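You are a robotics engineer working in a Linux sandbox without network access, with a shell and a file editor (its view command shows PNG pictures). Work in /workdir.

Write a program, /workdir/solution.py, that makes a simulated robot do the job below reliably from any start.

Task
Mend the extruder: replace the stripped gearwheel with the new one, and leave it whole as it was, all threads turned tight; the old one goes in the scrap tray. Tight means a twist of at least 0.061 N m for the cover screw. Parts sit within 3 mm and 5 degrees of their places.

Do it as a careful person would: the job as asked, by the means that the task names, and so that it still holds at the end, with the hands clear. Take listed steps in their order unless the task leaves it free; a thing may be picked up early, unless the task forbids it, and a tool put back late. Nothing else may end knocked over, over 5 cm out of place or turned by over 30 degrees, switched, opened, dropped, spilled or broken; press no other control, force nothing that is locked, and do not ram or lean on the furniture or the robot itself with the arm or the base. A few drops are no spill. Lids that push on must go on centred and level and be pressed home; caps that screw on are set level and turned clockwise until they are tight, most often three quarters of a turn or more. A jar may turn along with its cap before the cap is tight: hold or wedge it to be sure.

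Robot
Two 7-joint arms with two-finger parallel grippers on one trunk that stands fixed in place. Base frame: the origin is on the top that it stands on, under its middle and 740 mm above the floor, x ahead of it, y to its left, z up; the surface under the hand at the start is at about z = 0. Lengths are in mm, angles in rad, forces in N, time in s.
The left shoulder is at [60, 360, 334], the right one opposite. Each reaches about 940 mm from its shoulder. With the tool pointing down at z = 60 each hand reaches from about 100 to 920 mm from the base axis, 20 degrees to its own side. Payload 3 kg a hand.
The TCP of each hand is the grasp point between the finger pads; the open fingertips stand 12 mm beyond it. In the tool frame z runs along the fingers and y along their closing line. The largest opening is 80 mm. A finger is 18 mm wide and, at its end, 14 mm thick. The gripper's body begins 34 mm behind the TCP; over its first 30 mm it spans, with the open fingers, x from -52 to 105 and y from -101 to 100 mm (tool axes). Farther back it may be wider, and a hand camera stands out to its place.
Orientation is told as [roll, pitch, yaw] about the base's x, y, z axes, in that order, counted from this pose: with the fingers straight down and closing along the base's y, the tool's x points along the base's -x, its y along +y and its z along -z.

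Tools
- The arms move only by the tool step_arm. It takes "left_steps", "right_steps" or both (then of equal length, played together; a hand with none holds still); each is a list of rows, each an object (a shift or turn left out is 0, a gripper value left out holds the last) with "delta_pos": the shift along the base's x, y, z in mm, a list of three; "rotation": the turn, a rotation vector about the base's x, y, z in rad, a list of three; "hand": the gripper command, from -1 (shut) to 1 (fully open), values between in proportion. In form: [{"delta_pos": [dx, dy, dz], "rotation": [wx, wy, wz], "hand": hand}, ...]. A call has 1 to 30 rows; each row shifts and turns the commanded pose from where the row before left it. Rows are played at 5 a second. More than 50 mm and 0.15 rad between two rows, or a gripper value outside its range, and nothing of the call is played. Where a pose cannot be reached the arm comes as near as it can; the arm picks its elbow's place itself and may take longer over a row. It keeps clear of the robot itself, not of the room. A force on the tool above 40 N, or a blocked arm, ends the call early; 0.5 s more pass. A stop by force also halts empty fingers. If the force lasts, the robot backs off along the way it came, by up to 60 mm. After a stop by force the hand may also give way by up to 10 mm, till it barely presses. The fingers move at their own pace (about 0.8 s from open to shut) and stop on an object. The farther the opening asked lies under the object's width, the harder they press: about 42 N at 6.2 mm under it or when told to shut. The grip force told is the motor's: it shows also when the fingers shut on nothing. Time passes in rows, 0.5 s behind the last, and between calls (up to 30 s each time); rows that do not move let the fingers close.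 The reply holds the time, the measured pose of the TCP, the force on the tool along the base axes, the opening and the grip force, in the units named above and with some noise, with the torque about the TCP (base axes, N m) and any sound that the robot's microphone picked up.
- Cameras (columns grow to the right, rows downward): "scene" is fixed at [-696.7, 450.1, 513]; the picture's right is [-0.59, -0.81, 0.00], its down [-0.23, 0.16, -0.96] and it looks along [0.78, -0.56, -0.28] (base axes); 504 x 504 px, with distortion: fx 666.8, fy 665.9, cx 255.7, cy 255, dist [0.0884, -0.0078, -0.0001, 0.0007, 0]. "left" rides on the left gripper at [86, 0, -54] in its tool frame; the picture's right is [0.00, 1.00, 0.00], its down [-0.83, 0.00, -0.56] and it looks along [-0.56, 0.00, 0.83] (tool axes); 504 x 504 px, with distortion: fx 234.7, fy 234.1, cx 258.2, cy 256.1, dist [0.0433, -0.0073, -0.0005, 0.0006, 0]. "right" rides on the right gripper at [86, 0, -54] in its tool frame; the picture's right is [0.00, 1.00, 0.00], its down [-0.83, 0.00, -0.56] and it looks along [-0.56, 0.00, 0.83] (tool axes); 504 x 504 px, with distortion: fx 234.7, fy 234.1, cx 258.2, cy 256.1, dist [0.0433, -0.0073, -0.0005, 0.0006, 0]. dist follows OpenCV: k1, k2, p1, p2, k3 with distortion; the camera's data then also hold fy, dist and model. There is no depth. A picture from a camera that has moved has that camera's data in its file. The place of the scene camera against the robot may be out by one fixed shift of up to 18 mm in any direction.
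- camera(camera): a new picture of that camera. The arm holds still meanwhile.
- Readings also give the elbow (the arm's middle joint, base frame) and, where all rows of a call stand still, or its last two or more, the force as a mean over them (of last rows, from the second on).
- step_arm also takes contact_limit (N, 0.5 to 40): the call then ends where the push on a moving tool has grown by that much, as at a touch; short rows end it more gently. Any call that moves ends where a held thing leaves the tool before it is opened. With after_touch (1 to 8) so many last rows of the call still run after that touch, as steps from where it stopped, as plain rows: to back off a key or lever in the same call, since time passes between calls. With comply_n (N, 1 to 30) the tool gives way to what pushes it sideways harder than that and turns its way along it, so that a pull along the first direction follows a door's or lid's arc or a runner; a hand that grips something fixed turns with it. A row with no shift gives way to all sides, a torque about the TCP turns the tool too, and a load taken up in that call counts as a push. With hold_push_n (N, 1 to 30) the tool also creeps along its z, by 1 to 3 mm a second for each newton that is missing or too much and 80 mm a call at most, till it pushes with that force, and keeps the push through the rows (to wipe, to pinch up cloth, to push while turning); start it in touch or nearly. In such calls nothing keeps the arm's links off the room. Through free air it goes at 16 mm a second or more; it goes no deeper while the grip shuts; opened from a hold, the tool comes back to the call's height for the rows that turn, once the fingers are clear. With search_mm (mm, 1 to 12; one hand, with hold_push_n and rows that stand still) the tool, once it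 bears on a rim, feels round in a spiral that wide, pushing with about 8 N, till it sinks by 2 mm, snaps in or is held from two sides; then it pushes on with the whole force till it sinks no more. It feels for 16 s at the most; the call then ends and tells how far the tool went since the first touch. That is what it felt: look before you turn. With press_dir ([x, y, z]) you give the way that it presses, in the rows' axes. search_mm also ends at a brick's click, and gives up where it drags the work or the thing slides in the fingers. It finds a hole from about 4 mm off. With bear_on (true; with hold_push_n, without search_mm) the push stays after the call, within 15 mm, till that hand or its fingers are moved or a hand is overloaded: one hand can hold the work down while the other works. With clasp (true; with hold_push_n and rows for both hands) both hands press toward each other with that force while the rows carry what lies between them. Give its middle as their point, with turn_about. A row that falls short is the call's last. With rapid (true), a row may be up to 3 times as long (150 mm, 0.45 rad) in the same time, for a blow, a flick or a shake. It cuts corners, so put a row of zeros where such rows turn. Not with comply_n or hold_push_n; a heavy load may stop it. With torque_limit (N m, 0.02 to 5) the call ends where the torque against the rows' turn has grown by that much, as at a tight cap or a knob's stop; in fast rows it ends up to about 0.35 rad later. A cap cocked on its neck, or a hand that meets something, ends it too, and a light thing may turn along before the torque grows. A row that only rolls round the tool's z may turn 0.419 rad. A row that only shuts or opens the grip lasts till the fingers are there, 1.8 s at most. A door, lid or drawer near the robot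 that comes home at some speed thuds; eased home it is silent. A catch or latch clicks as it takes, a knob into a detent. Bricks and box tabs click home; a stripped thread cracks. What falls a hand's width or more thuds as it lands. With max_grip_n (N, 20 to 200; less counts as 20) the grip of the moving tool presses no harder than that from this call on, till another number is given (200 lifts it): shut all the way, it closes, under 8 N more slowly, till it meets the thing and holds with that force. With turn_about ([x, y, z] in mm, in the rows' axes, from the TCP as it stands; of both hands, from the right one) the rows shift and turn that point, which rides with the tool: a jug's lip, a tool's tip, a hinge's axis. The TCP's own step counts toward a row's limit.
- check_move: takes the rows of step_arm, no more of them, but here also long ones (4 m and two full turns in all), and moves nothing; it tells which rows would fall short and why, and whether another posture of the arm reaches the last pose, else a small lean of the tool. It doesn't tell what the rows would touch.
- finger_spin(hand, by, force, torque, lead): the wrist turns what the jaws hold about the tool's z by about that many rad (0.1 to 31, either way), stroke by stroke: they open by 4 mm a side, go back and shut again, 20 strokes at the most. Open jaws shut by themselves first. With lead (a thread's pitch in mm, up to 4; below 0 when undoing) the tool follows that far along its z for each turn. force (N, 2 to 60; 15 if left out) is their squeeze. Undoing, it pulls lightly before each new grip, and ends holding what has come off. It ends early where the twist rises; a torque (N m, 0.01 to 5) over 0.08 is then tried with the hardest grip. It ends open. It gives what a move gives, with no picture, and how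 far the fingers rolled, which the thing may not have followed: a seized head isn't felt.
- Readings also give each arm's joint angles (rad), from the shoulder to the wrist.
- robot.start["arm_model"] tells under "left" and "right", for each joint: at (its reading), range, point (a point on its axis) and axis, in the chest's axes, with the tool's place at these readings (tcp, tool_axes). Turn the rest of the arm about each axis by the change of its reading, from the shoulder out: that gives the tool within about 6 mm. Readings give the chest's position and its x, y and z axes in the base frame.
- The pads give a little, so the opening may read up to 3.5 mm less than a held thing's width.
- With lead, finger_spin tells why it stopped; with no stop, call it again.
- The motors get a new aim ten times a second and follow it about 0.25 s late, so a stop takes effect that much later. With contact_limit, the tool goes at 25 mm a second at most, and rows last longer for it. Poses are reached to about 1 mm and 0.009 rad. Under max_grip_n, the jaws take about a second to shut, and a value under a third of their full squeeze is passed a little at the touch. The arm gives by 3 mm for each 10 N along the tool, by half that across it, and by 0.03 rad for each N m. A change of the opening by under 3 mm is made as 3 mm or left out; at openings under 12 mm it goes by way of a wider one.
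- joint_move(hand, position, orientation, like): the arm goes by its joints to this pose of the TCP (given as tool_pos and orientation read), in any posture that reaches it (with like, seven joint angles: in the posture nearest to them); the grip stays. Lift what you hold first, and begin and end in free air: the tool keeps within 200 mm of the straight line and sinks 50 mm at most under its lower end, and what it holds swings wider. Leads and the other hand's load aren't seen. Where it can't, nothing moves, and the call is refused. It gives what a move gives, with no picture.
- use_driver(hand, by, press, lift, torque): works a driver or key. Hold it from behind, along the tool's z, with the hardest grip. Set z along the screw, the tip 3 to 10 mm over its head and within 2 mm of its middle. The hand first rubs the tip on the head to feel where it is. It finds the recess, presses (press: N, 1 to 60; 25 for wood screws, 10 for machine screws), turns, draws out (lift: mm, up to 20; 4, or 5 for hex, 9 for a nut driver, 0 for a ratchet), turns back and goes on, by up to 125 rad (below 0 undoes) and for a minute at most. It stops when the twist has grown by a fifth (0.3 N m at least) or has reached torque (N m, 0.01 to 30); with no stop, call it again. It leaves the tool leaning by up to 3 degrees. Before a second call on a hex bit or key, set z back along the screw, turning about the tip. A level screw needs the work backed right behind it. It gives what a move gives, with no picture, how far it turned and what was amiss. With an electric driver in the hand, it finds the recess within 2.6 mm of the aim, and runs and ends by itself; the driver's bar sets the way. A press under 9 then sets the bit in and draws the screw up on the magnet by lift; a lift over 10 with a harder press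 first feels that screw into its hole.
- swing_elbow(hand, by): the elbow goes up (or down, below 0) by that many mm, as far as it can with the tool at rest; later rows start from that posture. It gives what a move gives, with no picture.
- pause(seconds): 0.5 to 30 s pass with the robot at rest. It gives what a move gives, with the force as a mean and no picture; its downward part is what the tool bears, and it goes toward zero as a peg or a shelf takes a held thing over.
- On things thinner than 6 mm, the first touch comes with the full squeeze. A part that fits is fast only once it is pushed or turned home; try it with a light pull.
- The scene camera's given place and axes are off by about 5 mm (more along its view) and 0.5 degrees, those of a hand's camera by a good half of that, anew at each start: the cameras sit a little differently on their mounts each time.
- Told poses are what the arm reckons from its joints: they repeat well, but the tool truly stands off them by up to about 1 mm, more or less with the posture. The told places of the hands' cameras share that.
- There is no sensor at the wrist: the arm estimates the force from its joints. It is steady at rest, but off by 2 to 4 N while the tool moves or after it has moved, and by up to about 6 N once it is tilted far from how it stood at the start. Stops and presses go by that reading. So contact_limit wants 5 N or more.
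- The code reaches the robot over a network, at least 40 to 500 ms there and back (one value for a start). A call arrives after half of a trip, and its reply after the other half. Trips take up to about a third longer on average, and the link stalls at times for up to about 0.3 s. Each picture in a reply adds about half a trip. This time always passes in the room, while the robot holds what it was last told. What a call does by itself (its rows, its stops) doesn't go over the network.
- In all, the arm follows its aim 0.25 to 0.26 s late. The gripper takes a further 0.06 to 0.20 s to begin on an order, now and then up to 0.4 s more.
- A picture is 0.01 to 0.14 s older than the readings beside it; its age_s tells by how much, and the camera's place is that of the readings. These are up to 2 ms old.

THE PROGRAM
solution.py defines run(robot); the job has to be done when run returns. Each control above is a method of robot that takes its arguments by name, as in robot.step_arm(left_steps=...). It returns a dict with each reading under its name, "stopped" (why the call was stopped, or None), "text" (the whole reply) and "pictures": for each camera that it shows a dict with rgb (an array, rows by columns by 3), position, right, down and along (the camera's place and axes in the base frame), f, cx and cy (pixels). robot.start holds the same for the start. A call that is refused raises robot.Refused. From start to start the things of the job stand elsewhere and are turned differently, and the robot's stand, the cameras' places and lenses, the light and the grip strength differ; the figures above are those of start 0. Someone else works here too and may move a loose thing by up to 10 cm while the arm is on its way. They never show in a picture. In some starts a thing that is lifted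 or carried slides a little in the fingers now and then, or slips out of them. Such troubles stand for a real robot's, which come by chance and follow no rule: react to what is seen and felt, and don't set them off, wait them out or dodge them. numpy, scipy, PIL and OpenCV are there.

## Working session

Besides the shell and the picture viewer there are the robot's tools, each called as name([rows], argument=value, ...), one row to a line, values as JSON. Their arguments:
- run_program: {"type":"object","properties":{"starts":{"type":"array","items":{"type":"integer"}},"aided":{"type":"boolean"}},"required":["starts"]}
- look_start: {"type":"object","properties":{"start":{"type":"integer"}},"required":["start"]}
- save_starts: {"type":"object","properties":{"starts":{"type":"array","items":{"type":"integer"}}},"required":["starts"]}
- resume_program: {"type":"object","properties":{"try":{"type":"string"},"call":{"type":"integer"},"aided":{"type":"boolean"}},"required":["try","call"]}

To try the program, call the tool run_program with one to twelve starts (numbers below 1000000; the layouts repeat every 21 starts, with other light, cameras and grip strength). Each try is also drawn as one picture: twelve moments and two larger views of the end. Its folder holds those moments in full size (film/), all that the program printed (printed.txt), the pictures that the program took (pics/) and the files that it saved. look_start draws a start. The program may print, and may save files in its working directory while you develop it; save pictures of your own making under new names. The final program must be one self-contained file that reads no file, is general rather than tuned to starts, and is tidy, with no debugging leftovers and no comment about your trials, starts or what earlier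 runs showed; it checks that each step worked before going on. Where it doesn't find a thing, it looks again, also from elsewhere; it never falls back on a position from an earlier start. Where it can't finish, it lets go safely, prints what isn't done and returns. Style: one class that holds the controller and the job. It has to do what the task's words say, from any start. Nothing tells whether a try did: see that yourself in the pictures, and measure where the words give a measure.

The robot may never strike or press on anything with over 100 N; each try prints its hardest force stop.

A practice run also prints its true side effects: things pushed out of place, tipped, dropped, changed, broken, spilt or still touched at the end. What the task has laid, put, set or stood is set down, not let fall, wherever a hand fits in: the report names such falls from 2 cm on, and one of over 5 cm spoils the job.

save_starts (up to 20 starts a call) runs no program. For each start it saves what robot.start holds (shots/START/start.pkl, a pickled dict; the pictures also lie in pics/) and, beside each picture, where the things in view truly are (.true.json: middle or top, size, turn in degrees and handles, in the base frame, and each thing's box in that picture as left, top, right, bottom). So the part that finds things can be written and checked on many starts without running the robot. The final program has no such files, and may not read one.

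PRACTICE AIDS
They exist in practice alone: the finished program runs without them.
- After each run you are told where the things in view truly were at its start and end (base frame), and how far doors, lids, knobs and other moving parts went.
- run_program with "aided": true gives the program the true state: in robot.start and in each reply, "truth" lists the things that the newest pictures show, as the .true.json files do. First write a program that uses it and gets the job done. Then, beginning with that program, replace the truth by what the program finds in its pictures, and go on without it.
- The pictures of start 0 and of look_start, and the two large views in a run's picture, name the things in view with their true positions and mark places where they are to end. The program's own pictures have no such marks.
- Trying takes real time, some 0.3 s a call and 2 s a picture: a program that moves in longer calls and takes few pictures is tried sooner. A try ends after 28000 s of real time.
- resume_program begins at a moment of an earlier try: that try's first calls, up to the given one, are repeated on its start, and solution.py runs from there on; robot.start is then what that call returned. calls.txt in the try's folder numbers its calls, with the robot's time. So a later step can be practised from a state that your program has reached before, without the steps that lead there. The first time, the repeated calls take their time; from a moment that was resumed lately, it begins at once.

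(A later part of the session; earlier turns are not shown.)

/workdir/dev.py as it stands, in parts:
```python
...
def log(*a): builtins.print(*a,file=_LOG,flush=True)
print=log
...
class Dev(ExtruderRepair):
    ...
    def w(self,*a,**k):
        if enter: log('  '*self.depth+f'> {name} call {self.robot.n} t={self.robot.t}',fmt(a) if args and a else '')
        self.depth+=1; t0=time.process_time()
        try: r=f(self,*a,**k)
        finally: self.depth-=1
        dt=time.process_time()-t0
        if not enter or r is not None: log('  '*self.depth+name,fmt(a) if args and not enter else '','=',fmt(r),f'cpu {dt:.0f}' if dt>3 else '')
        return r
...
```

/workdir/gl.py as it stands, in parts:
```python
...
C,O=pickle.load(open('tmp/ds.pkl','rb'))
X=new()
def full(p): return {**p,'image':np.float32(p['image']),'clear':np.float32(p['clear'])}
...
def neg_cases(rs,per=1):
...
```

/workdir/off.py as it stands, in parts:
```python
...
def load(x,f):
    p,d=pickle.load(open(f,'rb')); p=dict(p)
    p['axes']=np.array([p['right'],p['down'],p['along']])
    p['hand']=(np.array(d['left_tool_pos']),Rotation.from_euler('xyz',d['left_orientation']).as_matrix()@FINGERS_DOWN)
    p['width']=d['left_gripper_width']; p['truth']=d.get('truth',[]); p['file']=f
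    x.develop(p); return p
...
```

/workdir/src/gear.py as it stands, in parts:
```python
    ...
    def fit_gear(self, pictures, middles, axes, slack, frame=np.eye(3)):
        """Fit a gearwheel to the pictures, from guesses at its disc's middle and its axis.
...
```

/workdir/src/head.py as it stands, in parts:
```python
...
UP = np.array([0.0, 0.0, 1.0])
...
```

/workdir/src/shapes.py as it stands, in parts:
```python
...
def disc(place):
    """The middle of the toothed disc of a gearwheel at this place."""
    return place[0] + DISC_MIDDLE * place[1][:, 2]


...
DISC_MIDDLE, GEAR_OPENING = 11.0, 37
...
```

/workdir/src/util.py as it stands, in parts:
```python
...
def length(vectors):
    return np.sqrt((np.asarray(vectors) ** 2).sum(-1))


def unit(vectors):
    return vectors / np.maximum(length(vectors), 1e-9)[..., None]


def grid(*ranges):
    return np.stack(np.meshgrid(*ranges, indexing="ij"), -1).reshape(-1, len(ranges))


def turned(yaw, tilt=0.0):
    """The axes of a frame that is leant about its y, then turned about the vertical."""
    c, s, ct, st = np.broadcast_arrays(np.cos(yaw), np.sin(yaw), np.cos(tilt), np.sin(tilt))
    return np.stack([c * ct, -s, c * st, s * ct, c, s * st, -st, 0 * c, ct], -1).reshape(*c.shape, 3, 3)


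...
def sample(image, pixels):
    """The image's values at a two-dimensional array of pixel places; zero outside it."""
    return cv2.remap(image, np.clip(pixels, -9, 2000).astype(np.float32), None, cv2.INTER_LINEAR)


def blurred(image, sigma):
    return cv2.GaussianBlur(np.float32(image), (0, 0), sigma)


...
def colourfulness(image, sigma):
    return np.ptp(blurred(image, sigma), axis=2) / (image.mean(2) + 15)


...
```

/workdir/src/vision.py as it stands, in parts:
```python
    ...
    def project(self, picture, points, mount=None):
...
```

View /workdir/tmp/m.png

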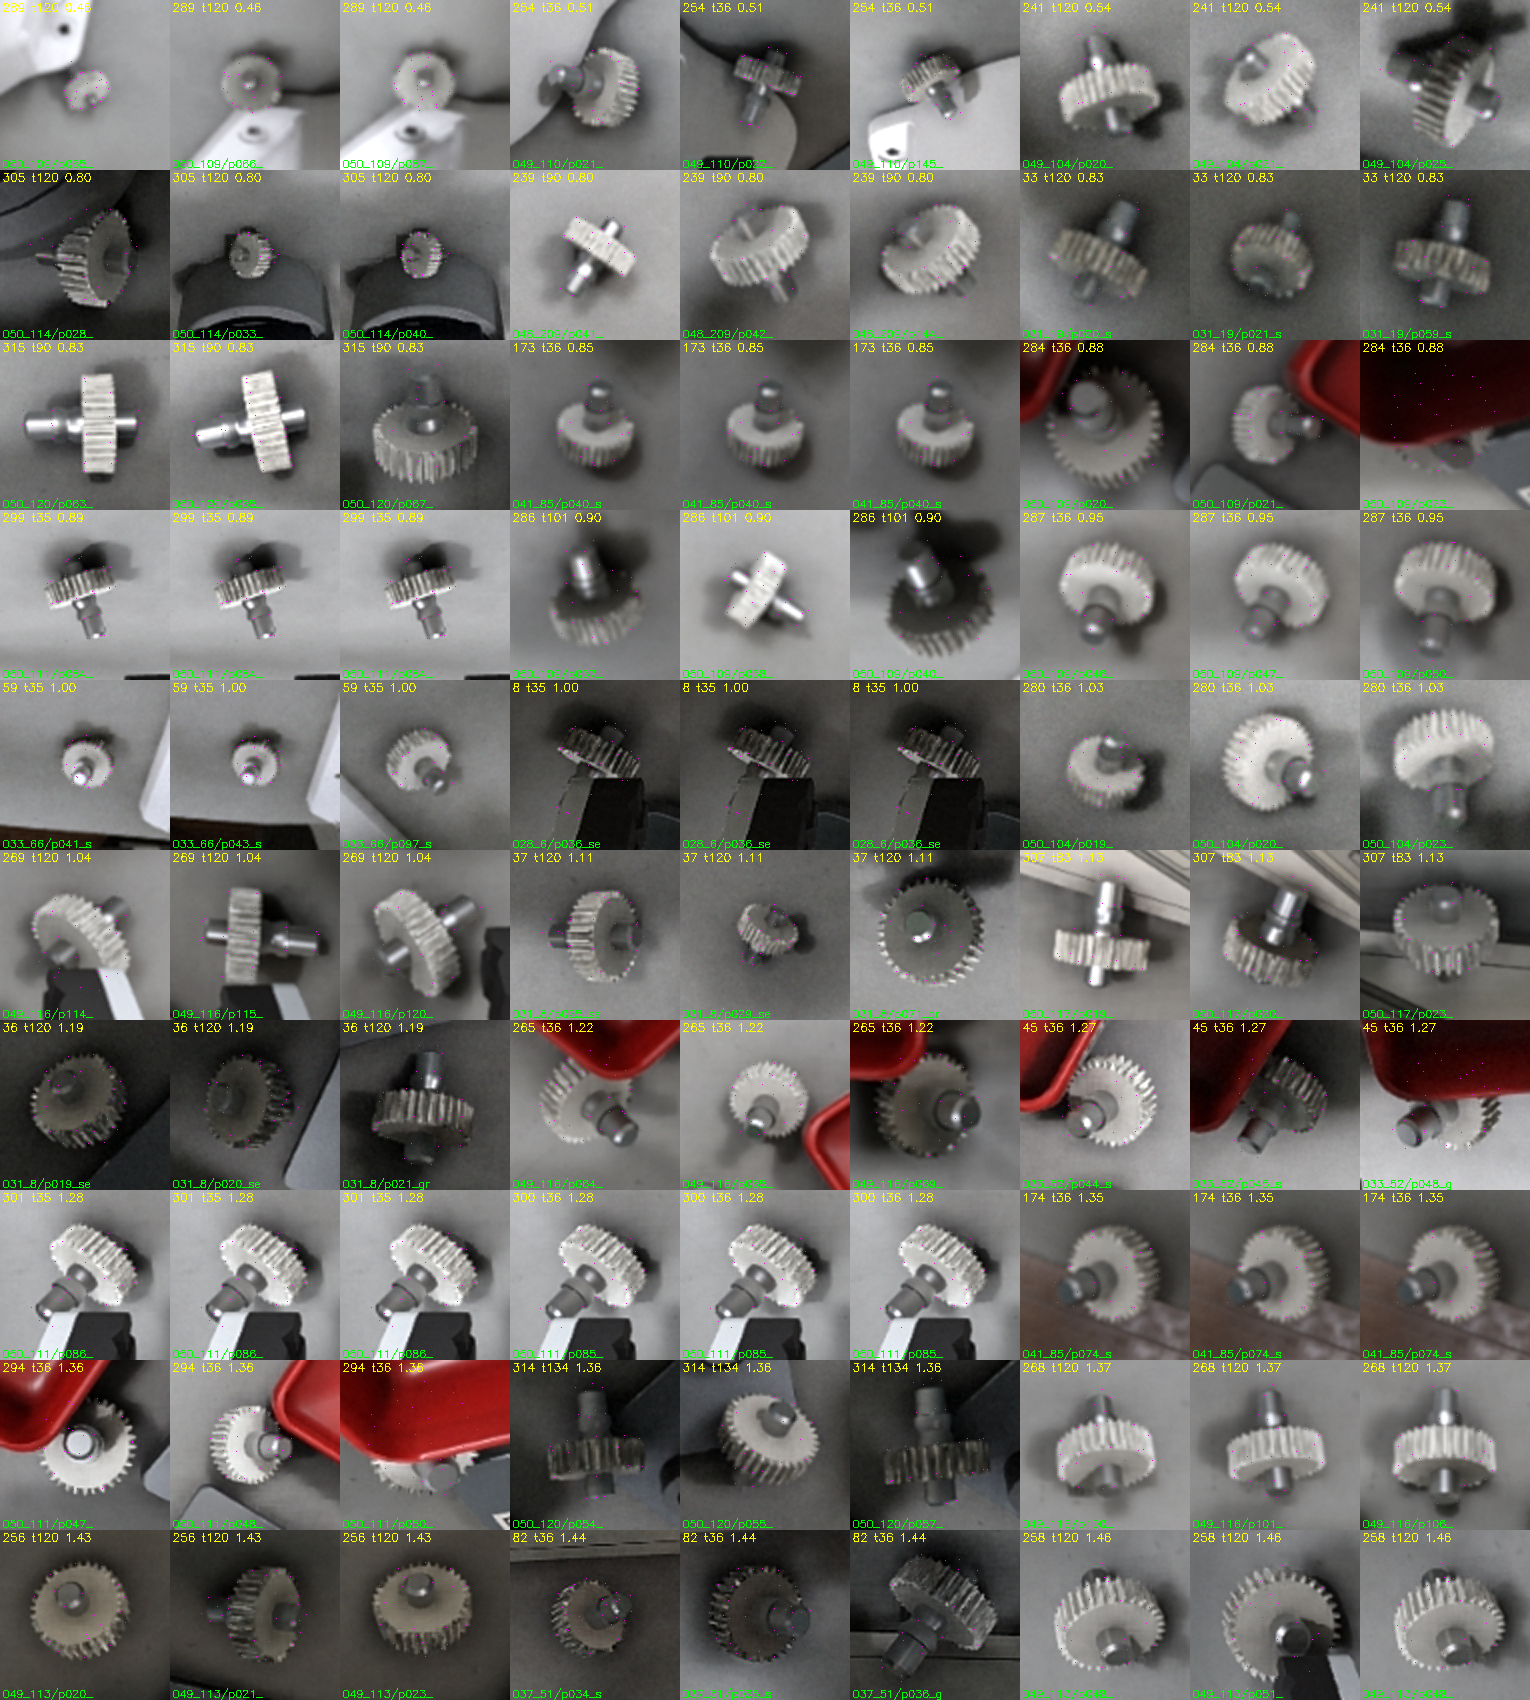

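```bash
cd /workdir && cat > gm.py <<'EOF'
exec(open('gl.py').read())
CH='a c s b k'.split()
def G(radius,angles,heights,line,vis):
    sp=grid([radius],np.radians(angles),heights); n=len(sp)
    line=np.tile(line,(n,1)).astype(float)
    if abs(line[0,2])>0 and len(angles)<=2: line*=np.sign(sp[:,1:2]+1e-9)
    A=vis[0]*(np.cos(sp[:,1]) if len(angles)>2 else np.ones(n))
    return np.c_[sp,line,A,np.full(n,vis[1]),np.full(n,vis[2]),np.full(n,1/n)]
def groups():
    out,ar,ax=np.eye(3); near,far,whole,sides=np.arange(-75,76,15),np.arange(96,265,14),np.arange(0,360,30),[-90,90]
    g={}
    def add(k,m): g[k]=np.vstack([g[k],m]) if k in g else m
    add('teeth',G(12.8,np.arange(-70,71,14),[8.3,10.1,11.9,13.7],ax,(1,0,0)))
    for r in (12.6,14.2): add(f'flank{r}',G(r,sides,[8,10,12,14],ax,(0.6,0,-0.15)))
    for r in (4.85,6.3): add(f'hub{r}',G(r,sides,np.arange(16,24,1.5),ax,(0,1,0.5)))
    add('hubmid',G(4.85,[-25,0,25],[17,19,21],ax,(0.6,1,0)))
    for r,z in ((4.85,15),(4.2,23),(4,25.5)): add(f'hubarc{z}',G(r,near[::2],[z],ar,(0,1,0.5)))
    for way,shaft,end,nm in ((1,np.arange(24.5,32,1.3),31.5,'shaft'),(-1,np.arange(1,6.5),0,'stub')):
        face=11+4*way
        for r in (8,10.5,11.8,12.8,14.3):
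            add(f'near{r}',G(r,near,[face],way*ar,(0,way,0))); add(f'far{r}',G(r,far,[face],way*ar,(0,way,0)))
        for d in (-1.2,0,1.2,2.4): add(f'under{d}',G(12.5+0.7*d,near,[face+0.7*d*way],-way*ar,(0,-way,0.33)))
        for r in (3.95,5.3): add(f'{nm}{r}',G(r,sides,shaft,ax,(0,way,0.6)))
        add(f'{nm}mid',G(3.95,[-25,0,25],shaft[::2],ax,(0.6,way,0)))
        for r in (1.5,3.1,4.6): add(f'{nm}end{r}',G(r,whole,[end],way*ar,(0,way,0)))
        add(f'{nm}tip',G(3.5,[-50,-25,0,25,50],[end],way*ar,(0.8,0,-0.5)))
        add(f'{nm}past',G(3.5,[-50,-25,0,25,50],[end+2*way],way*ar,(0.8,0,-0.5)))
    return g
GR=groups(); NAMES=list(GR); M=np.vstack(list(GR.values())); GI=np.concatenate([np.full(len(m),i) for i,m in enumerate(GR.values())])
def base_maps(p,floor=0.015):
    shade=np.log(blurred(p['image'].mean(2),0.5)+12)
    x,y=cv2.Sobel(shade,-1,1,0,scale=1/8),cv2.Sobel(shade,-1,0,1,scale=1/8)
    contrast=0.5*(x*x+y*y+blurred(x*x+y*y,2))+floor**2; root=np.sqrt(contrast)
    return np.dstack([x*x/contrast,2*x*y/contrast,y*y/contrast,x/root,y/root,np.tanh((shade-blurred(shade,14))/0.25),np.tanh(colourfulness(p['image'],1)/0.4)]).astype(np.float32)
def maps(p,sigma):
    if 'bm' not in p: p['bm']=base_maps(p)
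    return blurred(p['bm'],sigma)
def values(p,lines,middles,axes,M):
    radius,angle,height=M[:,:3].T
    outward,around=turned(angle)[:,:,0],turned(angle)[:,:,1]
    view=unit(p['position']-middles); rise=(view*axes).sum(1)[:,None]; front=unit(view-rise*axes)
    frames=np.stack([front,np.cross(axes,front),axes],1)
    points=np.float32(middles[:,None]+(radius[:,None]*outward+(height-DISC_MIDDLE)[:,None]*UP)@frames)
    ways=np.float32((M[:,3:4]*outward+M[:,4:5]*around+M[:,5:6]*UP)@frames)
    q={**p,'position':np.float32(p['position'])}
    pixels=X.project(q,points); u,v=np.moveaxis(unit(X.project(q,points+0.3*ways)-pixels),-1,0)
    xx,xy,yy,x,y,b,k=np.moveaxis(np.dstack([sample(np.ascontiguousarray(lines[...,:4]),pixels),sample(np.ascontiguousarray(lines[...,4:]),pixels)]),-1,0)
    level=np.sqrt(1.001-rise**2); vis=(3*(M[:,6]*level+M[:,7]*rise+M[:,8])).clip(0,1)*M[:,9]
    a=xx*v*v-xy*u*v+yy*u*u
    return vis,(a,xx+yy-a,x*v-y*u,b,k),rise[:,0],level[:,0]
def feats(p,place):
    vis,vals,rise,level=values(p,maps(p,0.5),disc(place)[None],place[1][:,2][None],M)
    F=np.array([np.bincount(GI,(vis*v)[0],len(NAMES)) for v in vals]).T.ravel()
    return np.r_[F,level,np.abs(rise),np.minimum(rise,0)]
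FN=[f'{n}.{c}' for n in NAMES for c in CH]+['level','absrise','neg']
def install(w,b):
    W=w[:-3].reshape(-1,5)[GI]; keep=np.abs(W).sum(1)>0; Mk,Wk=M[keep],W[keep]
    def gs(p,lines,middles,axes):
        vis,vals,rise,level=values(p,lines,middles,axes,Mk)
        return sum((vis*v)@Wk[:,i] for i,v in enumerate(vals))+w[-3]*level+w[-2]*np.abs(rise)+w[-1]*np.minimum(rise,0)+b
    X.gear_scores=gs; X.line_map=maps; return keep.sum()
def all_fits(ps,point,leans=([0],[0.61],[2.09],[1.4,np.pi]),step=3.0):
    middles=point+grid(np.arange(-9,10,step),np.arange(-9,10,step),[0,5]); out=[]
    for ls in leans:
        axes=np.unique(turned(*grid(np.arange(12)*np.pi/6,ls).T)[:,:,2].round(6),axis=0)
        s,l=grid(np.arange(len(middles)),np.arange(len(axes))).T
        out.append(X.fit_gear(ps,middles[s],unit(axes)[l],[1.5,1.5,2,.12,.12,.12]))
    return out
def err(a,b): return length(disc(a)-disc(b)),np.degrees(np.arccos(np.clip(a[1][:,2]@b[1][:,2],-1,1)))
EOF
cat > mine.py <<'EOF'
exec(open('gm.py').read())
tag,seed,nn,npos=sys.argv[1],int(sys.argv[2]),int(sys.argv[3]),int(sys.argv[4])
if tag!='old': print(install(*pickle.load(open(f'tmp/w_{tag}.pkl','rb'))))
rs=np.random.default_rng(seed); N=neg_cases(rs); No=[n for n in N if n[2]=='O']; Nn=[n for n in N if n[2]!='O']
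N=No+[Nn[i] for i in rs.permutation(len(Nn))[:nn]]
good=[i for i,c in enumerate(C) if c['score']>(0.7 if c['key'][4]<=3 else 0) and len(c['pics'])>1]
top=[i for i in good if C[i]['key'][4]>15]; up=[i for i in good if C[i]['key'][4]<=15]
Pz=top+[up[i] for i in rs.permutation(len(up))[:npos]]
def neg(i):
    n=N[i]; ps=[full(p) for p in n[0]]
    return [dict(kind=n[2],files=[p['file'] for p in ps],place=pl,score=s,F=np.array([feats(p,pl) for p in ps]),i=i) for pl,s in all_fits(ps,n[1]) if n[2]=='O' or length(disc(pl)-n[3])>16]
def pos(i):
    c=C[i]; r=np.random.default_rng(i+seed); k=r.permutation(len(c['pics']))[:2]; ps=[full(c['pics'][j]) for j in k]
    tr,ts=X.fit_gear(ps,disc(c['place']),c['place'][1][:,2],[.4,.4,.4,.02,.02,.02]); Ft=np.array([feats(p,tr) for p in ps])
    return [dict(kind='pos',files=[p['file'] for p in ps],case=i,k=k,place=pl,score=s,true=ts,err=err(pl,c['place']),F=np.array([feats(p,pl) for p in ps]),Ft=Ft) for pl,s in all_fits(ps,disc(c['place'])+np.r_[r.normal(0,4,2),-1])]
with mp.Pool(2) as pool: RN=pool.map(neg,range(len(N)),4); RP=pool.map(pos,Pz,4)
pickle.dump((RN,RP),open(f'tmp/mine_{tag}_{seed}.pkl','wb')); print(len(No),len(N),len(Pz))
EOF
export OMP_NUM_THREADS=1 OPENBLAS_NUM_THREADS=1; time python3 mine.py old 0 70 30
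```

```text
64 134 74
real	8m9.165s
user	14m52.194s
sys	0m56.499s
```

```bash
cd /workdir && ls && wc -l src/*.py && cat build.sh && cat src/gear.py && cat gm.py && cat gl.py && cat mine.py
```

```text
__pycache__
build.sh
cov.py
cs.sh
dev.py
dg.py
ds.py
e1.py
e10.py
e11.py
e12.py
e12.tmp
e13.py
e14.py
e15.py
e16.py
e17.py
e18.py
e19.py
e2.py
e20.py
e21.py
e22.py
e23.py
e24.py
e25.py
e26.py
e27.py
e28.py
e3.py
e30.py
e31.py
e32.py
e33.py
e34.py
e35.py
e4.py
e5.py
e6.py
e7.py
e8.py
e9.py
ed.py
gl.py
gm.py
hand.py
kin.py
lib0.py
lib1.py
log.txt
man.py
mine.py
mk.sh
mont.py
off.py
old
pics
plot.py
runs
shots
solution.py
src
start0
strip.py
t1.py
t10.py
t11.py
t12.py
t13.py
t14.py
t15.py
t16.py
t2.py
t3.py
t4.py
t5.py
t6.py
t7.py
t8.py
t9.py
tab.py
tmp
v.sh
x1.py
x2.py
x3.py
x4.py
x5.py
   68 src/gear.py
   35 src/head.py
   28 src/init.py
  809 src/job.py
   93 src/motion.py
  193 src/plan.py
  142 src/shapes.py
   87 src/survey.py
    4 src/tail.py
  103 src/util.py
  140 src/vision.py
 1702 total
#!/bin/bash
# build.sh [extra files]: assembles solution.py
cd /workdir; F=""
for n in head util shapes init motion plan vision survey gear job tail; do [ -f src/$n.py ] && F="$F src/$n.py"; done
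cat $F "$@" > solution.py; python3 -m py_compile solution.py && wc -l solution.py

    # ------------------------------------------------------------------ seeing a gearwheel

    @staticmethod
    def line_map(picture, sigma):
        """For each pixel, the products of the shade's slopes, whatever the contrast there."""
        shade = np.log(blurred(picture["image"].mean(2), 0.5) + 12)
        x, y = cv2.Sobel(shade, -1, 1, 0, scale=1 / 8), cv2.Sobel(shade, -1, 0, 1, scale=1 / 8)
        contrast = 0.5 * (x * x + y * y + blurred(x * x + y * y, 2)) + 0.02 ** 2
        return blurred(np.dstack([x * x, 2 * x * y, y * y]) / contrast[..., None], sigma)

    def gear_scores(self, picture, lines, middles, axes):
        """How well the picture's lines agree with a gearwheel that has its disc at each middle, along each axis."""
        radius, angle, height = GEAR_MARKS[:, :3].T
        outward, around = turned(angle)[:, :, 0], turned(angle)[:, :, 1]
        view = unit(self.camera_place(picture)[0] - middles)
        rise = (view * axes).sum(1)[:, None]
        front = unit(view - rise * axes)
        frames = np.stack([front, np.cross(axes, front), axes], 1)
        points = middles[:, None] + (radius[:, None] * outward + (height - DISC_MIDDLE)[:, None] * UP) @ frames
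        ways = (GEAR_MARKS[:, 3:4] * outward + GEAR_MARKS[:, 4:5] * around + GEAR_MARKS[:, 5:6] * UP) @ frames
        pixels = self.project(picture, points)
        u, v = np.moveaxis(unit(self.project(picture, points + 0.3 * ways) - pixels), -1, 0)
        strength = (sample(lines, pixels) * np.stack([v * v, -u * v, u * u], -1)).sum(-1)
        from_side, from_end, from_anywhere, weight = GEAR_MARKS[:, 6:].T
        facing = from_side * np.cos(angle) * np.sqrt(1.001 - rise ** 2) + from_end * rise + from_anywhere
        return (strength * (3 * facing).clip(0, 1)) @ weight

    def fit_gear(self, pictures, middles, axes, slack, frame=np.eye(3)):
        """Fit a gearwheel to the pictures, from guesses at its disc's middle and its axis.

        slack tells how far the best guess may be off: a shift along the frame's axes, and a turn about them.
        Returns the place and a score.
        """
        middles, axes = np.atleast_2d(middles, axes)
        guesses, changes, spread = np.arange(len(middles)), np.zeros((len(middles), 6)), 1.0
        for sigma in (2.0, 1.3, 0.8, 0.5):
            maps = [self.line_map(picture, sigma) for picture in pictures]
            for _ in range(4):
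                parents = self.random.integers(len(guesses), size=250)
                offspring = changes[parents] + self.random.normal(0, spread, (250, 6)) * (np.array(slack) > 0)
                guesses, changes = np.r_[guesses, guesses[parents]], np.vstack([changes, offspring])
                shifts, turns = ((changes * slack).reshape(-1, 2, 3) @ frame.T).transpose(1, 0, 2)
                tried = middles[guesses] + shifts, Rotation.from_rotvec(turns).apply(axes[guesses])
                scores = np.mean([self.gear_scores(*pair, *tried) for pair in zip(pictures, maps)], 0)
                best = np.argsort(0.02 * length(changes) ** 2 - scores)[:int(8 + 30 * spread)]
                guesses, changes, spread = guesses[best], changes[best], 0.78 * spread
        middle, axis = tried[0][best[0]], tried[1][best[0]]
        return gear_place(middle, turned(np.arctan2(axis[1], axis[0]), np.arccos(min(axis[2], 1)))), scores[best[0]]

    def gear_near(self, pictures, point):
        """The place and the score of the gearwheel that fits best near the point, however it lies."""
        middles = point + grid(np.arange(-9, 10, 2.25), np.arange(-9, 10, 2.25), [0, 3.5, 8])
        best = None
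        for leans in GEAR_LEANS:
            axes = np.unique(turned(*grid(np.arange(18) * np.pi / 9, leans).T)[:, :, 2].round(6), axis=0)
            spot, lean = grid(np.arange(len(middles)), np.arange(len(axes))).T
            fit = self.fit_gear(pictures, middles[spot], unit(axes)[lean], [1.5, 1.5, 2, 0.12, 0.12, 0.12])
            best = max(best or fit, fit, key=lambda fit: fit[1])
            if best[1] > GEAR_PLAIN:
                break
        return best

    def brownness(self, pictures, place):
        """How brown a gearwheel is: the stripped one is, the new one is grey."""
        points = grid([-8, 0, 8], [-8, 0, 8], [8, 14]) @ place[1].T + place[0]
        return np.median([sample(tint(picture["image"], BRASS), self.project(picture, points[None]))
                          for picture in pictures])
exec(open('gl.py').read())
CH='a c s b k'.split()
def G(radius,angles,heights,line,vis):
    sp=grid([radius],np.radians(angles),heights); n=len(sp)
    line=np.tile(line,(n,1)).astype(float)
    if abs(line[0,2])>0 and len(angles)<=2: line*=np.sign(sp[:,1:2]+1e-9)
    A=vis[0]*(np.cos(sp[:,1]) if len(angles)>2 else np.ones(n))
    return np.c_[sp,line,A,np.full(n,vis[1]),np.full(n,vis[2]),np.full(n,1/n)]
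def groups():
    out,ar,ax=np.eye(3); near,far,whole,sides=np.arange(-75,76,15),np.arange(96,265,14),np.arange(0,360,30),[-90,90]
    g={}
    def add(k,m): g[k]=np.vstack([g[k],m]) if k in g else m
    add('teeth',G(12.8,np.arange(-70,71,14),[8.3,10.1,11.9,13.7],ax,(1,0,0)))
    for r in (12.6,14.2): add(f'flank{r}',G(r,sides,[8,10,12,14],ax,(0.6,0,-0.15)))
    for r in (4.85,6.3): add(f'hub{r}',G(r,sides,np.arange(16,24,1.5),ax,(0,1,0.5)))
    add('hubmid',G(4.85,[-25,0,25],[17,19,21],ax,(0.6,1,0)))
    for r,z in ((4.85,15),(4.2,23),(4,25.5)): add(f'hubarc{z}',G(r,near[::2],[z],ar,(0,1,0.5)))
    for way,shaft,end,nm in ((1,np.arange(24.5,32,1.3),31.5,'shaft'),(-1,np.arange(1,6.5),0,'stub')):
        face=11+4*way
        for r in (8,10.5,11.8,12.8,14.3):
            add(f'near{r}',G(r,near,[face],way*ar,(0,way,0))); add(f'far{r}',G(r,far,[face],way*ar,(0,way,0)))
        for d in (-1.2,0,1.2,2.4): add(f'under{d}',G(12.5+0.7*d,near,[face+0.7*d*way],-way*ar,(0,-way,0.33)))
        for r in (3.95,5.3): add(f'{nm}{r}',G(r,sides,shaft,ax,(0,way,0.6)))
        add(f'{nm}mid',G(3.95,[-25,0,25],shaft[::2],ax,(0.6,way,0)))
        for r in (1.5,3.1,4.6): add(f'{nm}end{r}',G(r,whole,[end],way*ar,(0,way,0)))
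        add(f'{nm}tip',G(3.5,[-50,-25,0,25,50],[end],way*ar,(0.8,0,-0.5)))
        add(f'{nm}past',G(3.5,[-50,-25,0,25,50],[end+2*way],way*ar,(0.8,0,-0.5)))
    return g
GR=groups(); NAMES=list(GR); M=np.vstack(list(GR.values())); GI=np.concatenate([np.full(len(m),i) for i,m in enumerate(GR.values())])
def base_maps(p,floor=0.015):
    shade=np.log(blurred(p['image'].mean(2),0.5)+12)
    x,y=cv2.Sobel(shade,-1,1,0,scale=1/8),cv2.Sobel(shade,-1,0,1,scale=1/8)
    contrast=0.5*(x*x+y*y+blurred(x*x+y*y,2))+floor**2; root=np.sqrt(contrast)
    return np.dstack([x*x/contrast,2*x*y/contrast,y*y/contrast,x/root,y/root,np.tanh((shade-blurred(shade,14))/0.25),np.tanh(colourfulness(p['image'],1)/0.4)]).astype(np.float32)
def maps(p,sigma):
    if 'bm' not in p: p['bm']=base_maps(p)
    return blurred(p['bm'],sigma)
def values(p,lines,middles,axes,M):
    radius,angle,height=M[:,:3].T
    outward,around=turned(angle)[:,:,0],turned(angle)[:,:,1]
    view=unit(p['position']-middles); rise=(view*axes).sum(1)[:,None]; front=unit(view-rise*axes)
    frames=np.stack([front,np.cross(axes,front),axes],1)
    points=np.float32(middles[:,None]+(radius[:,None]*outward+(height-DISC_MIDDLE)[:,None]*UP)@frames)
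    ways=np.float32((M[:,3:4]*outward+M[:,4:5]*around+M[:,5:6]*UP)@frames)
    q={**p,'position':np.float32(p['position'])}
    pixels=X.project(q,points); u,v=np.moveaxis(unit(X.project(q,points+0.3*ways)-pixels),-1,0)
    xx,xy,yy,x,y,b,k=np.moveaxis(np.dstack([sample(np.ascontiguousarray(lines[...,:4]),pixels),sample(np.ascontiguousarray(lines[...,4:]),pixels)]),-1,0)
    level=np.sqrt(1.001-rise**2); vis=(3*(M[:,6]*level+M[:,7]*rise+M[:,8])).clip(0,1)*M[:,9]
    a=xx*v*v-xy*u*v+yy*u*u
    return vis,(a,xx+yy-a,x*v-y*u,b,k),rise[:,0],level[:,0]
def feats(p,place):
    vis,vals,rise,level=values(p,maps(p,0.5),disc(place)[None],place[1][:,2][None],M)
    F=np.array([np.bincount(GI,(vis*v)[0],len(NAMES)) for v in vals]).T.ravel()
    return np.r_[F,level,np.abs(rise),np.minimum(rise,0)]
FN=[f'{n}.{c}' for n in NAMES for c in CH]+['level','absrise','neg']
def install(w,b):
    W=w[:-3].reshape(-1,5)[GI]; keep=np.abs(W).sum(1)>0; Mk,Wk=M[keep],W[keep]
    def gs(p,lines,middles,axes):
        vis,vals,rise,level=values(p,lines,middles,axes,Mk)
        return sum((vis*v)@Wk[:,i] for i,v in enumerate(vals))+w[-3]*level+w[-2]*np.abs(rise)+w[-1]*np.minimum(rise,0)+b
    X.gear_scores=gs; X.line_map=maps; return keep.sum()
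def all_fits(ps,point,leans=([0],[0.61],[2.09],[1.4,np.pi]),step=3.0):
    middles=point+grid(np.arange(-9,10,step),np.arange(-9,10,step),[0,5]); out=[]
    for ls in leans:
        axes=np.unique(turned(*grid(np.arange(12)*np.pi/6,ls).T)[:,:,2].round(6),axis=0)
        s,l=grid(np.arange(len(middles)),np.arange(len(axes))).T
        out.append(X.fit_gear(ps,middles[s],unit(axes)[l],[1.5,1.5,2,.12,.12,.12]))
    return out
def err(a,b): return length(disc(a)-disc(b)),np.degrees(np.arccos(np.clip(a[1][:,2]@b[1][:,2],-1,1)))
# experiments on the gear score
exec(open('off.py').read())
import multiprocessing as mp
C,O=pickle.load(open('tmp/ds.pkl','rb'))
X=new()
def full(p): return {**p,'image':np.float32(p['image']),'clear':np.float32(p['clear'])}
def spot(p):
    d=p['axes'][2]; return p['position']+d*(11-p['position'][2])/d[2]
def neg_cases(rs,per=1):
    N=[]; i=0
    while i<len(O)-1:
        a,b=O[i],O[i+1]
        if a['file'].split('/')[1]==b['file'].split('/')[1] and length(spot(a)-spot(b))<8: N.append(([a,b],spot(a),'O')); i+=2
        else: i+=1
    for c in C:
        ps=[p for p,t in zip(c['pics'],c['tags']) if t!='grip_gear'][:2]
        if len(ps)<2: continue
        for _ in range(per):
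            a=rs.uniform(0,6.3); N.append((ps,disc(c['place'])+rs.uniform(28,40)*np.array([np.cos(a),np.sin(a),0]),'near',disc(c['place'])))
    return N
def show(items,name='tmp/m.png',cols=10,half=42,s=2):
    ims=[]
    for p,place,text in items:
        uv=X.project(p,(GEAR_POINTS@place[1].T+place[0])[::2]); c=np.round(X.project(p,place[0]+15*place[1][:,2])).astype(int)
        im=cv2.getRectSubPix(np.uint8(np.clip(np.float32(p['image'])*1.15,0,255))[...,::-1].copy(),(2*half+1,2*half+1),(float(c[0]),float(c[1]))); im=cv2.resize(im,None,fx=s,fy=s,interpolation=cv2.INTER_CUBIC)
        for u,v in (uv-c+half+0.5)*s-0.5: cv2.circle(im,(int(u),int(v)),0,(255,0,255),-1)
        cv2.putText(im,text,(2,11),0,0.38,(0,255,255)); cv2.putText(im,p['file'][5:].replace('start','')[:13],(2,im.shape[0]-3),0,0.35,(0,255,0)); ims.append(im)
    sheet(ims,cols,name)
exec(open('gm.py').read())
tag,seed,nn,npos=sys.argv[1],int(sys.argv[2]),int(sys.argv[3]),int(sys.argv[4])
if tag!='old': print(install(*pickle.load(open(f'tmp/w_{tag}.pkl','rb'))))
rs=np.random.default_rng(seed); N=neg_cases(rs); No=[n for n in N if n[2]=='O']; Nn=[n for n in N if n[2]!='O']
N=No+[Nn[i] for i in rs.permutation(len(Nn))[:nn]]
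good=[i for i,c in enumerate(C) if c['score']>(0.7 if c['key'][4]<=3 else 0) and len(c['pics'])>1]
top=[i for i in good if C[i]['key'][4]>15]; up=[i for i in good if C[i]['key'][4]<=15]
Pz=top+[up[i] for i in rs.permutation(len(up))[:npos]]
def neg(i):
    n=N[i]; ps=[full(p) for p in n[0]]
    return [dict(kind=n[2],files=[p['file'] for p in ps],place=pl,score=s,F=np.array([feats(p,pl) for p in ps]),i=i) for pl,s in all_fits(ps,n[1]) if n[2]=='O' or length(disc(pl)-n[3])>16]
def pos(i):
    c=C[i]; r=np.random.default_rng(i+seed); k=r.permutation(len(c['pics']))[:2]; ps=[full(c['pics'][j]) for j in k]
    tr,ts=X.fit_gear(ps,disc(c['place']),c['place'][1][:,2],[.4,.4,.4,.02,.02,.02]); Ft=np.array([feats(p,tr) for p in ps])
    return [dict(kind='pos',files=[p['file'] for p in ps],case=i,k=k,place=pl,score=s,true=ts,err=err(pl,c['place']),F=np.array([feats(p,pl) for p in ps]),Ft=Ft) for pl,s in all_fits(ps,disc(c['place'])+np.r_[r.normal(0,4,2),-1])]
with mp.Pool(2) as pool: RN=pool.map(neg,range(len(N)),4); RP=pool.map(pos,Pz,4)
pickle.dump((RN,RP),open(f'tmp/mine_{tag}_{seed}.pkl','wb')); print(len(No),len(N),len(Pz))
```

```bash
cd /workdir && cat src/head.py src/shapes.py
```

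```text
"""Mend the extruder: swap its stripped gearwheel for the new one.

The left hand does the work and its camera does the looking; the right arm is parked aside.
The two cover screws are turned with the fingers and stay in the cover while it is off.

Lengths are in mm and angles in rad. A hand pose is (x, y, z, yaw, tilt): the fingers close
along a level line, and tilt is the lean about that line. A thing's place is (origin, axes).
"""
import contextlib
import re
from collections import namedtuple

import cv2
import numpy as np
from scipy.spatial.transform import Rotation

UP = np.array([0.0, 0.0, 1.0])
NO_POINTS = np.zeros((0, 3))
FINGERS_DOWN = np.diag([-1.0, 1.0, -1.0])
POSE_SCALE = np.array([1, 1, 1, 130, 200])  # about how far the hand's parts go for a unit of each

# The robot. Boxes are x, y and z ranges in the tool frame; a finger's y counts from its pad.
LEFT_SHOULDER = np.array([60.0, 360.0, 334.0])
RIGHT_BASE = np.array([60.0, -360.0, 0.0])
CAMERA_PLACE, CAMERA_AXIS = np.array([86.0, 0.0, -54.0]), np.array([-0.56, 0.0, 0.83])
HAND_BOXES = [(-25, 25, -102, 102, -70, -34), (-31, 31, -104, 104, -115, -70), (-53, -28, -18, 18, -81, -42),
              (72, 108, -17, 17, -82, -45), (28, 72, -6, 6, -95, -62)]
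FINGER_BOXES = [(-9, 9, 0, 14, -4, 12), (-11, 11, 6, 22, -18, -4), (-12, 12, 10, 27, -34, -18)]
# Balls (x, y, z, radius) by which the arms keep apart; those from WRIST_BALLS on are the wrist.
HAND_BALLS = np.array([(0, y, z, 20) for y in (-82, -41, 41, 82) for z in (-57, -92)]
                      + [(93, 0, -65, 15), (7, 0, -57, 58), (4, 46, -125, 44), (0, 0, -140, 48),
                         (0, 0, -185, 48), (0, 0, -234, 48)], float)
WRIST_BALLS = 10
OPEN_AIR = np.array([270.0, -60.0, 260.0])
SHOULDER_ANGLES = [0.4, 0.0, 0.8, -0.4, 1.2]


ALL_ROUND, FAR_SIDE, FLANKS = (-2, 2), (-2, 0.05), (-0.2, 0.2)  # how much an edge may face the camera


def outline(centre, half, radius, colour, shows=ALL_ROUND, spacing=1.5):
    """Edge points of a level, rounded rectangle whose inside has more of the colour than its outside.

    A row holds a point, its outward normal, the colour, and where it shows.
    """
    a, b = half[0] - radius, half[1] - radius
    count = int(1.6 * radius / spacing) + 1
    rows = []
    for quarter, (x, y) in enumerate([(a, b), (-a, b), (-a, -b), (a, -b)]):
        arc = (quarter + np.arange(0.5, count) / count) * np.pi / 2
        rows += [(x + radius * np.cos(t), y + radius * np.sin(t), np.cos(t), np.sin(t)) for t in arc]
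    for side in (-1, 1):
        rows += [(x, side * half[1], 0, side) for x in np.arange(spacing / 2 - a, a, spacing)]
        rows += [(side * half[0], y, side, 0) for y in np.arange(spacing / 2 - b, b, spacing)]
    return np.array([(x + centre[0], y + centre[1], centre[2], u, v, 0, *colour, *shows) for x, y, u, v in rows])


def ring(centre, radius, colour, shows=ALL_ROUND):
    return outline(centre, (radius, radius), radius, colour, shows, spacing=1.0)


def cover_edges(lifts=(0, 0)):
    """The edges of the cover, with its screws standing so far above their seats."""
    heads = [ring(top + lift * UP, 4.1, -GREEN, FAR_SIDE if lift > SEATED else ALL_ROUND)
             for top, lift in zip(SCREWS, lifts)]
    return np.vstack([outline((0, 0, 0), (35, 20), 7, GREEN, FAR_SIDE), ring((5, 0, 0), 4.2, -GREEN), *heads])


def marks(radius, angles, heights, line, facing, weight):
    """Spots on a gearwheel where a line shows or, with a weight below zero, where none does.

    A row holds radius, angle from the camera's side and height, the line's direction, from where it is
    seen (outward, along the axis, from anywhere), and its weight.
    """
    spots = grid([radius], np.radians(angles), heights)
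    return np.c_[spots, np.tile([*line, *facing, weight / len(spots)], (len(spots), 1))]


def gear_marks():
    outward, around, axial = np.eye(3)
    near, far, whole, sides = np.arange(-70, 71, 14), np.arange(100, 261, 16), np.arange(0, 360, 15), [-90, 90]
    rows = [marks(13, near, np.arange(7.4, 15, 1.8), axial, (1, 0, 0), 1),
            marks(4.85, sides, np.arange(16, 24), axial, (0, 1, 0.5), 0.3),
            marks(6.3, sides, np.arange(16, 24), axial, (0, 1, 0.5), -0.3),
            marks(4.2, near, [23], around, (0, 1, 0.5), 0.2), marks(4, near, [25.5], around, (0, 1, 0.5), -0.2)]
    for way, shaft, end in ((1, np.arange(24, 32), 31.8), (-1, np.arange(1, 7), 0)):
        face, facing, past_disc = [11 + 4 * way], (0, way, 0), (0, way, 0.6)
        rows += [marks(12.8, whole, face, outward, facing, 1), marks(11, whole, face, outward, facing, -1),
                 marks(11.9, whole, face, around, facing, 1), marks(10.5, whole, face, around, facing, -1),
                 marks(14.7, far, face, outward, facing, -0.3),
                 marks(13.6, near, [11 - 5.6 * way], axial, (0, way, 0.15), -0.6),
                 marks(3.95, sides, shaft, axial, past_disc, 0.6), marks(5.3, sides, shaft[2:], axial, past_disc, -0.6),
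                 marks(3, whole, [end], around, facing, 0.5), marks(1.5, whole[::2], [end], around, facing, -0.5)]
    return np.vstack(rows)


def disc(place):
    """The middle of the toothed disc of a gearwheel at this place."""
    return place[0] + DISC_MIDDLE * place[1][:, 2]


def gear_place(middle, axes):
    """The place of a gearwheel that has its disc there."""
    return middle - DISC_MIDDLE * axes[:, 2], axes


def gear_sitting(held):
    """How a gearwheel at this place in the tool frame sits between the pads: its disc's x and z, and its lean."""
    return np.array([*disc(held)[::2], np.arctan2(-held[1][0, 2], -held[1][2, 2])])


def peaks(score, least, count):
    """The places of the highest, well separated values on a map of the bench."""
    score, found = score.copy(), []
    while len(found) < count and score.max() > least:
        found.append(BENCH.reshape(-1, 2)[score.argmax()])
        score[length(BENCH - found[-1]) < 22] = -np.inf
    return found


def on_map(bench_map, points):
    return sample(np.float32(bench_map), (points[..., :2] - BENCH[0, 0])[..., ::-1] / 2)


# Colours, as weights of red, green and blue.
GREEN, RED, BLUE, BRASS = np.array([[-0.5, 1, -0.5], [1, -0.5, -0.5], [-0.5, -0.5, 1], [1, -0.3, -0.7]])
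SHINY = BRASS + 0.25  # brass, or a glare on it

# A thing with a flat, coloured top: its edges, its colour, and that top's height in its frame and size.
Shape = namedtuple("Shape", "edges colour top size")

# The extruder and its cover share a frame: x along them, from the pinion to the gearwheel, and the
# origin in the middle of the cover's top when it is on.
COVER_TOP, COVER_LEGS = 78.3, 16.0
COVER_GRIP, COVER_SLIDE = 14.5, 4.0  # how far under its top the fingers reach, and how much of that it may slide
HEAVY = 5.0  # N: a load that tells that the extruder still hangs on the cover
SCREWS = np.array([[-27.0, 0, 5], [27.0, 0, 5]])  # the tops of the tight screws
PITCH, SCREW_TRAVEL, SCREW_GRIP, SCREW_OPENING = 0.8, 4.4, 9.0, 16
SEATED = 1.2  # the most by which a screw that is down may seem to stand above its seat
TEST_TWIST = 0.12  # N m: twice what is asked, since the arm tells a twist only roughly
BUSH = np.array([5.0, 0, -25.3])
COVER = Shape(cover_edges(), GREEN, 0, (70, 40))
COVER_POINTS = box_surface((-35, 35, -20, 20, -COVER_LEGS, 5), 8)
ON_GEAR = ["body", "shaft"]  # the obstacles that the fingers come close to at the gearwheel's seat
ON_COVER = [*ON_GEAR, "cover", "screws", "post 0", "post 1"]  # and at the cover
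OPEN_EXTRUDER = Shape(np.vstack([outline((0, 0, -26.3), (35, 22), 6, GREEN, FAR_SIDE)]
                                + [ring((x, 0, -5), radius, colour) for x in (-27, 27)
                                   for radius, colour in ((4, SHINY), (2.2, -SHINY))]), GREEN, -26.3, (70, 44))
EMPTY_BUSH = np.vstack([ring(BUSH, 7, SHINY), ring(BUSH, 4.2, -SHINY)])
EMPTY_EXTRUDER = OPEN_EXTRUDER._replace(edges=np.vstack([OPEN_EXTRUDER.edges, EMPTY_BUSH]))

# A gearwheel's origin is the end of its short stub; the toothed disc lies 7 to 15 mm above it.
GEAR_MARKS = gear_marks()
GEAR_POINTS = np.vstack([outline((0, 0, z), (radius, radius), radius, UP, spacing=5)[:, :3]
                         for radius, z in ((4, 0), (13, 7), (13, 15), (4, 24), (4, 32))])
DISC_MIDDLE, GEAR_OPENING = 11.0, 37
OLD, NEW = "stripped gearwheel", "new gearwheel"
UPRIGHT = 0.97  # the least cosine of its lean at which a gearwheel stands
GEAR_LEANS = [[0], [0.61], [2.09], [1.3, np.pi]]  # standing, tipped, head down, and propped on something
GEAR_HINT, GEAR_SEEN, GEAR_PLAIN = 0.75, 1.05, 1.45  # scores: worth a closer look, seen from two sides, beyond doubt

TRAY_TOP, TRAY_DEPTH = 26.0, 22.0
TRAY = Shape(outline((0, 0, 0), (50, 42.5), 10, RED, FAR_SIDE, spacing=3), RED, 0, (100, 85))
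DRIVER_TOP = 149.0
DRIVER = np.vstack([ring((0, 0, z), 12.2, RED, FLANKS) for z in range(-60, -8, 6)]
                   + [ring((0, 0, 0), 8.3, -RED, (0.3, 2))])

# How far a guess at a place may be off: a shift and a turn.
FLAT, LOOSE = np.array([[8, 8, 0, 0, 0, 0.2], [8, 8, 8, 0.2, 0.2, 0.2]])
STRAY = 190  # how far a thing may have got from where it was last seen
MOUNT_SLACK = np.array([3, 3, 4, 0.006, 0.006, 0.006])

# The part of the bench that is searched, as a map with cells of 2 mm, and hand poses that overlook it.
BENCH = grid(np.arange(-80.0, 520, 2), np.arange(-720.0, 220, 2)).reshape(300, 470, 2)
OVERVIEWS = [(290, -60, 380, 0, 0.45), (300, -300, 345, 0, 0.35), (260, -180, 380, -3.1, 0.35)]
MORE_OVERVIEWS = [(290, -370, 350, -1.6, 0.0), (330, 40, 380, -0.8, 0.3)]
ALL_SIDES = [(-4.6, 0), (-3, 0), (-1.6, 0), (0, 0), (-0.4, 0.5)]  # yaws and tilts from which to look at one thing
```

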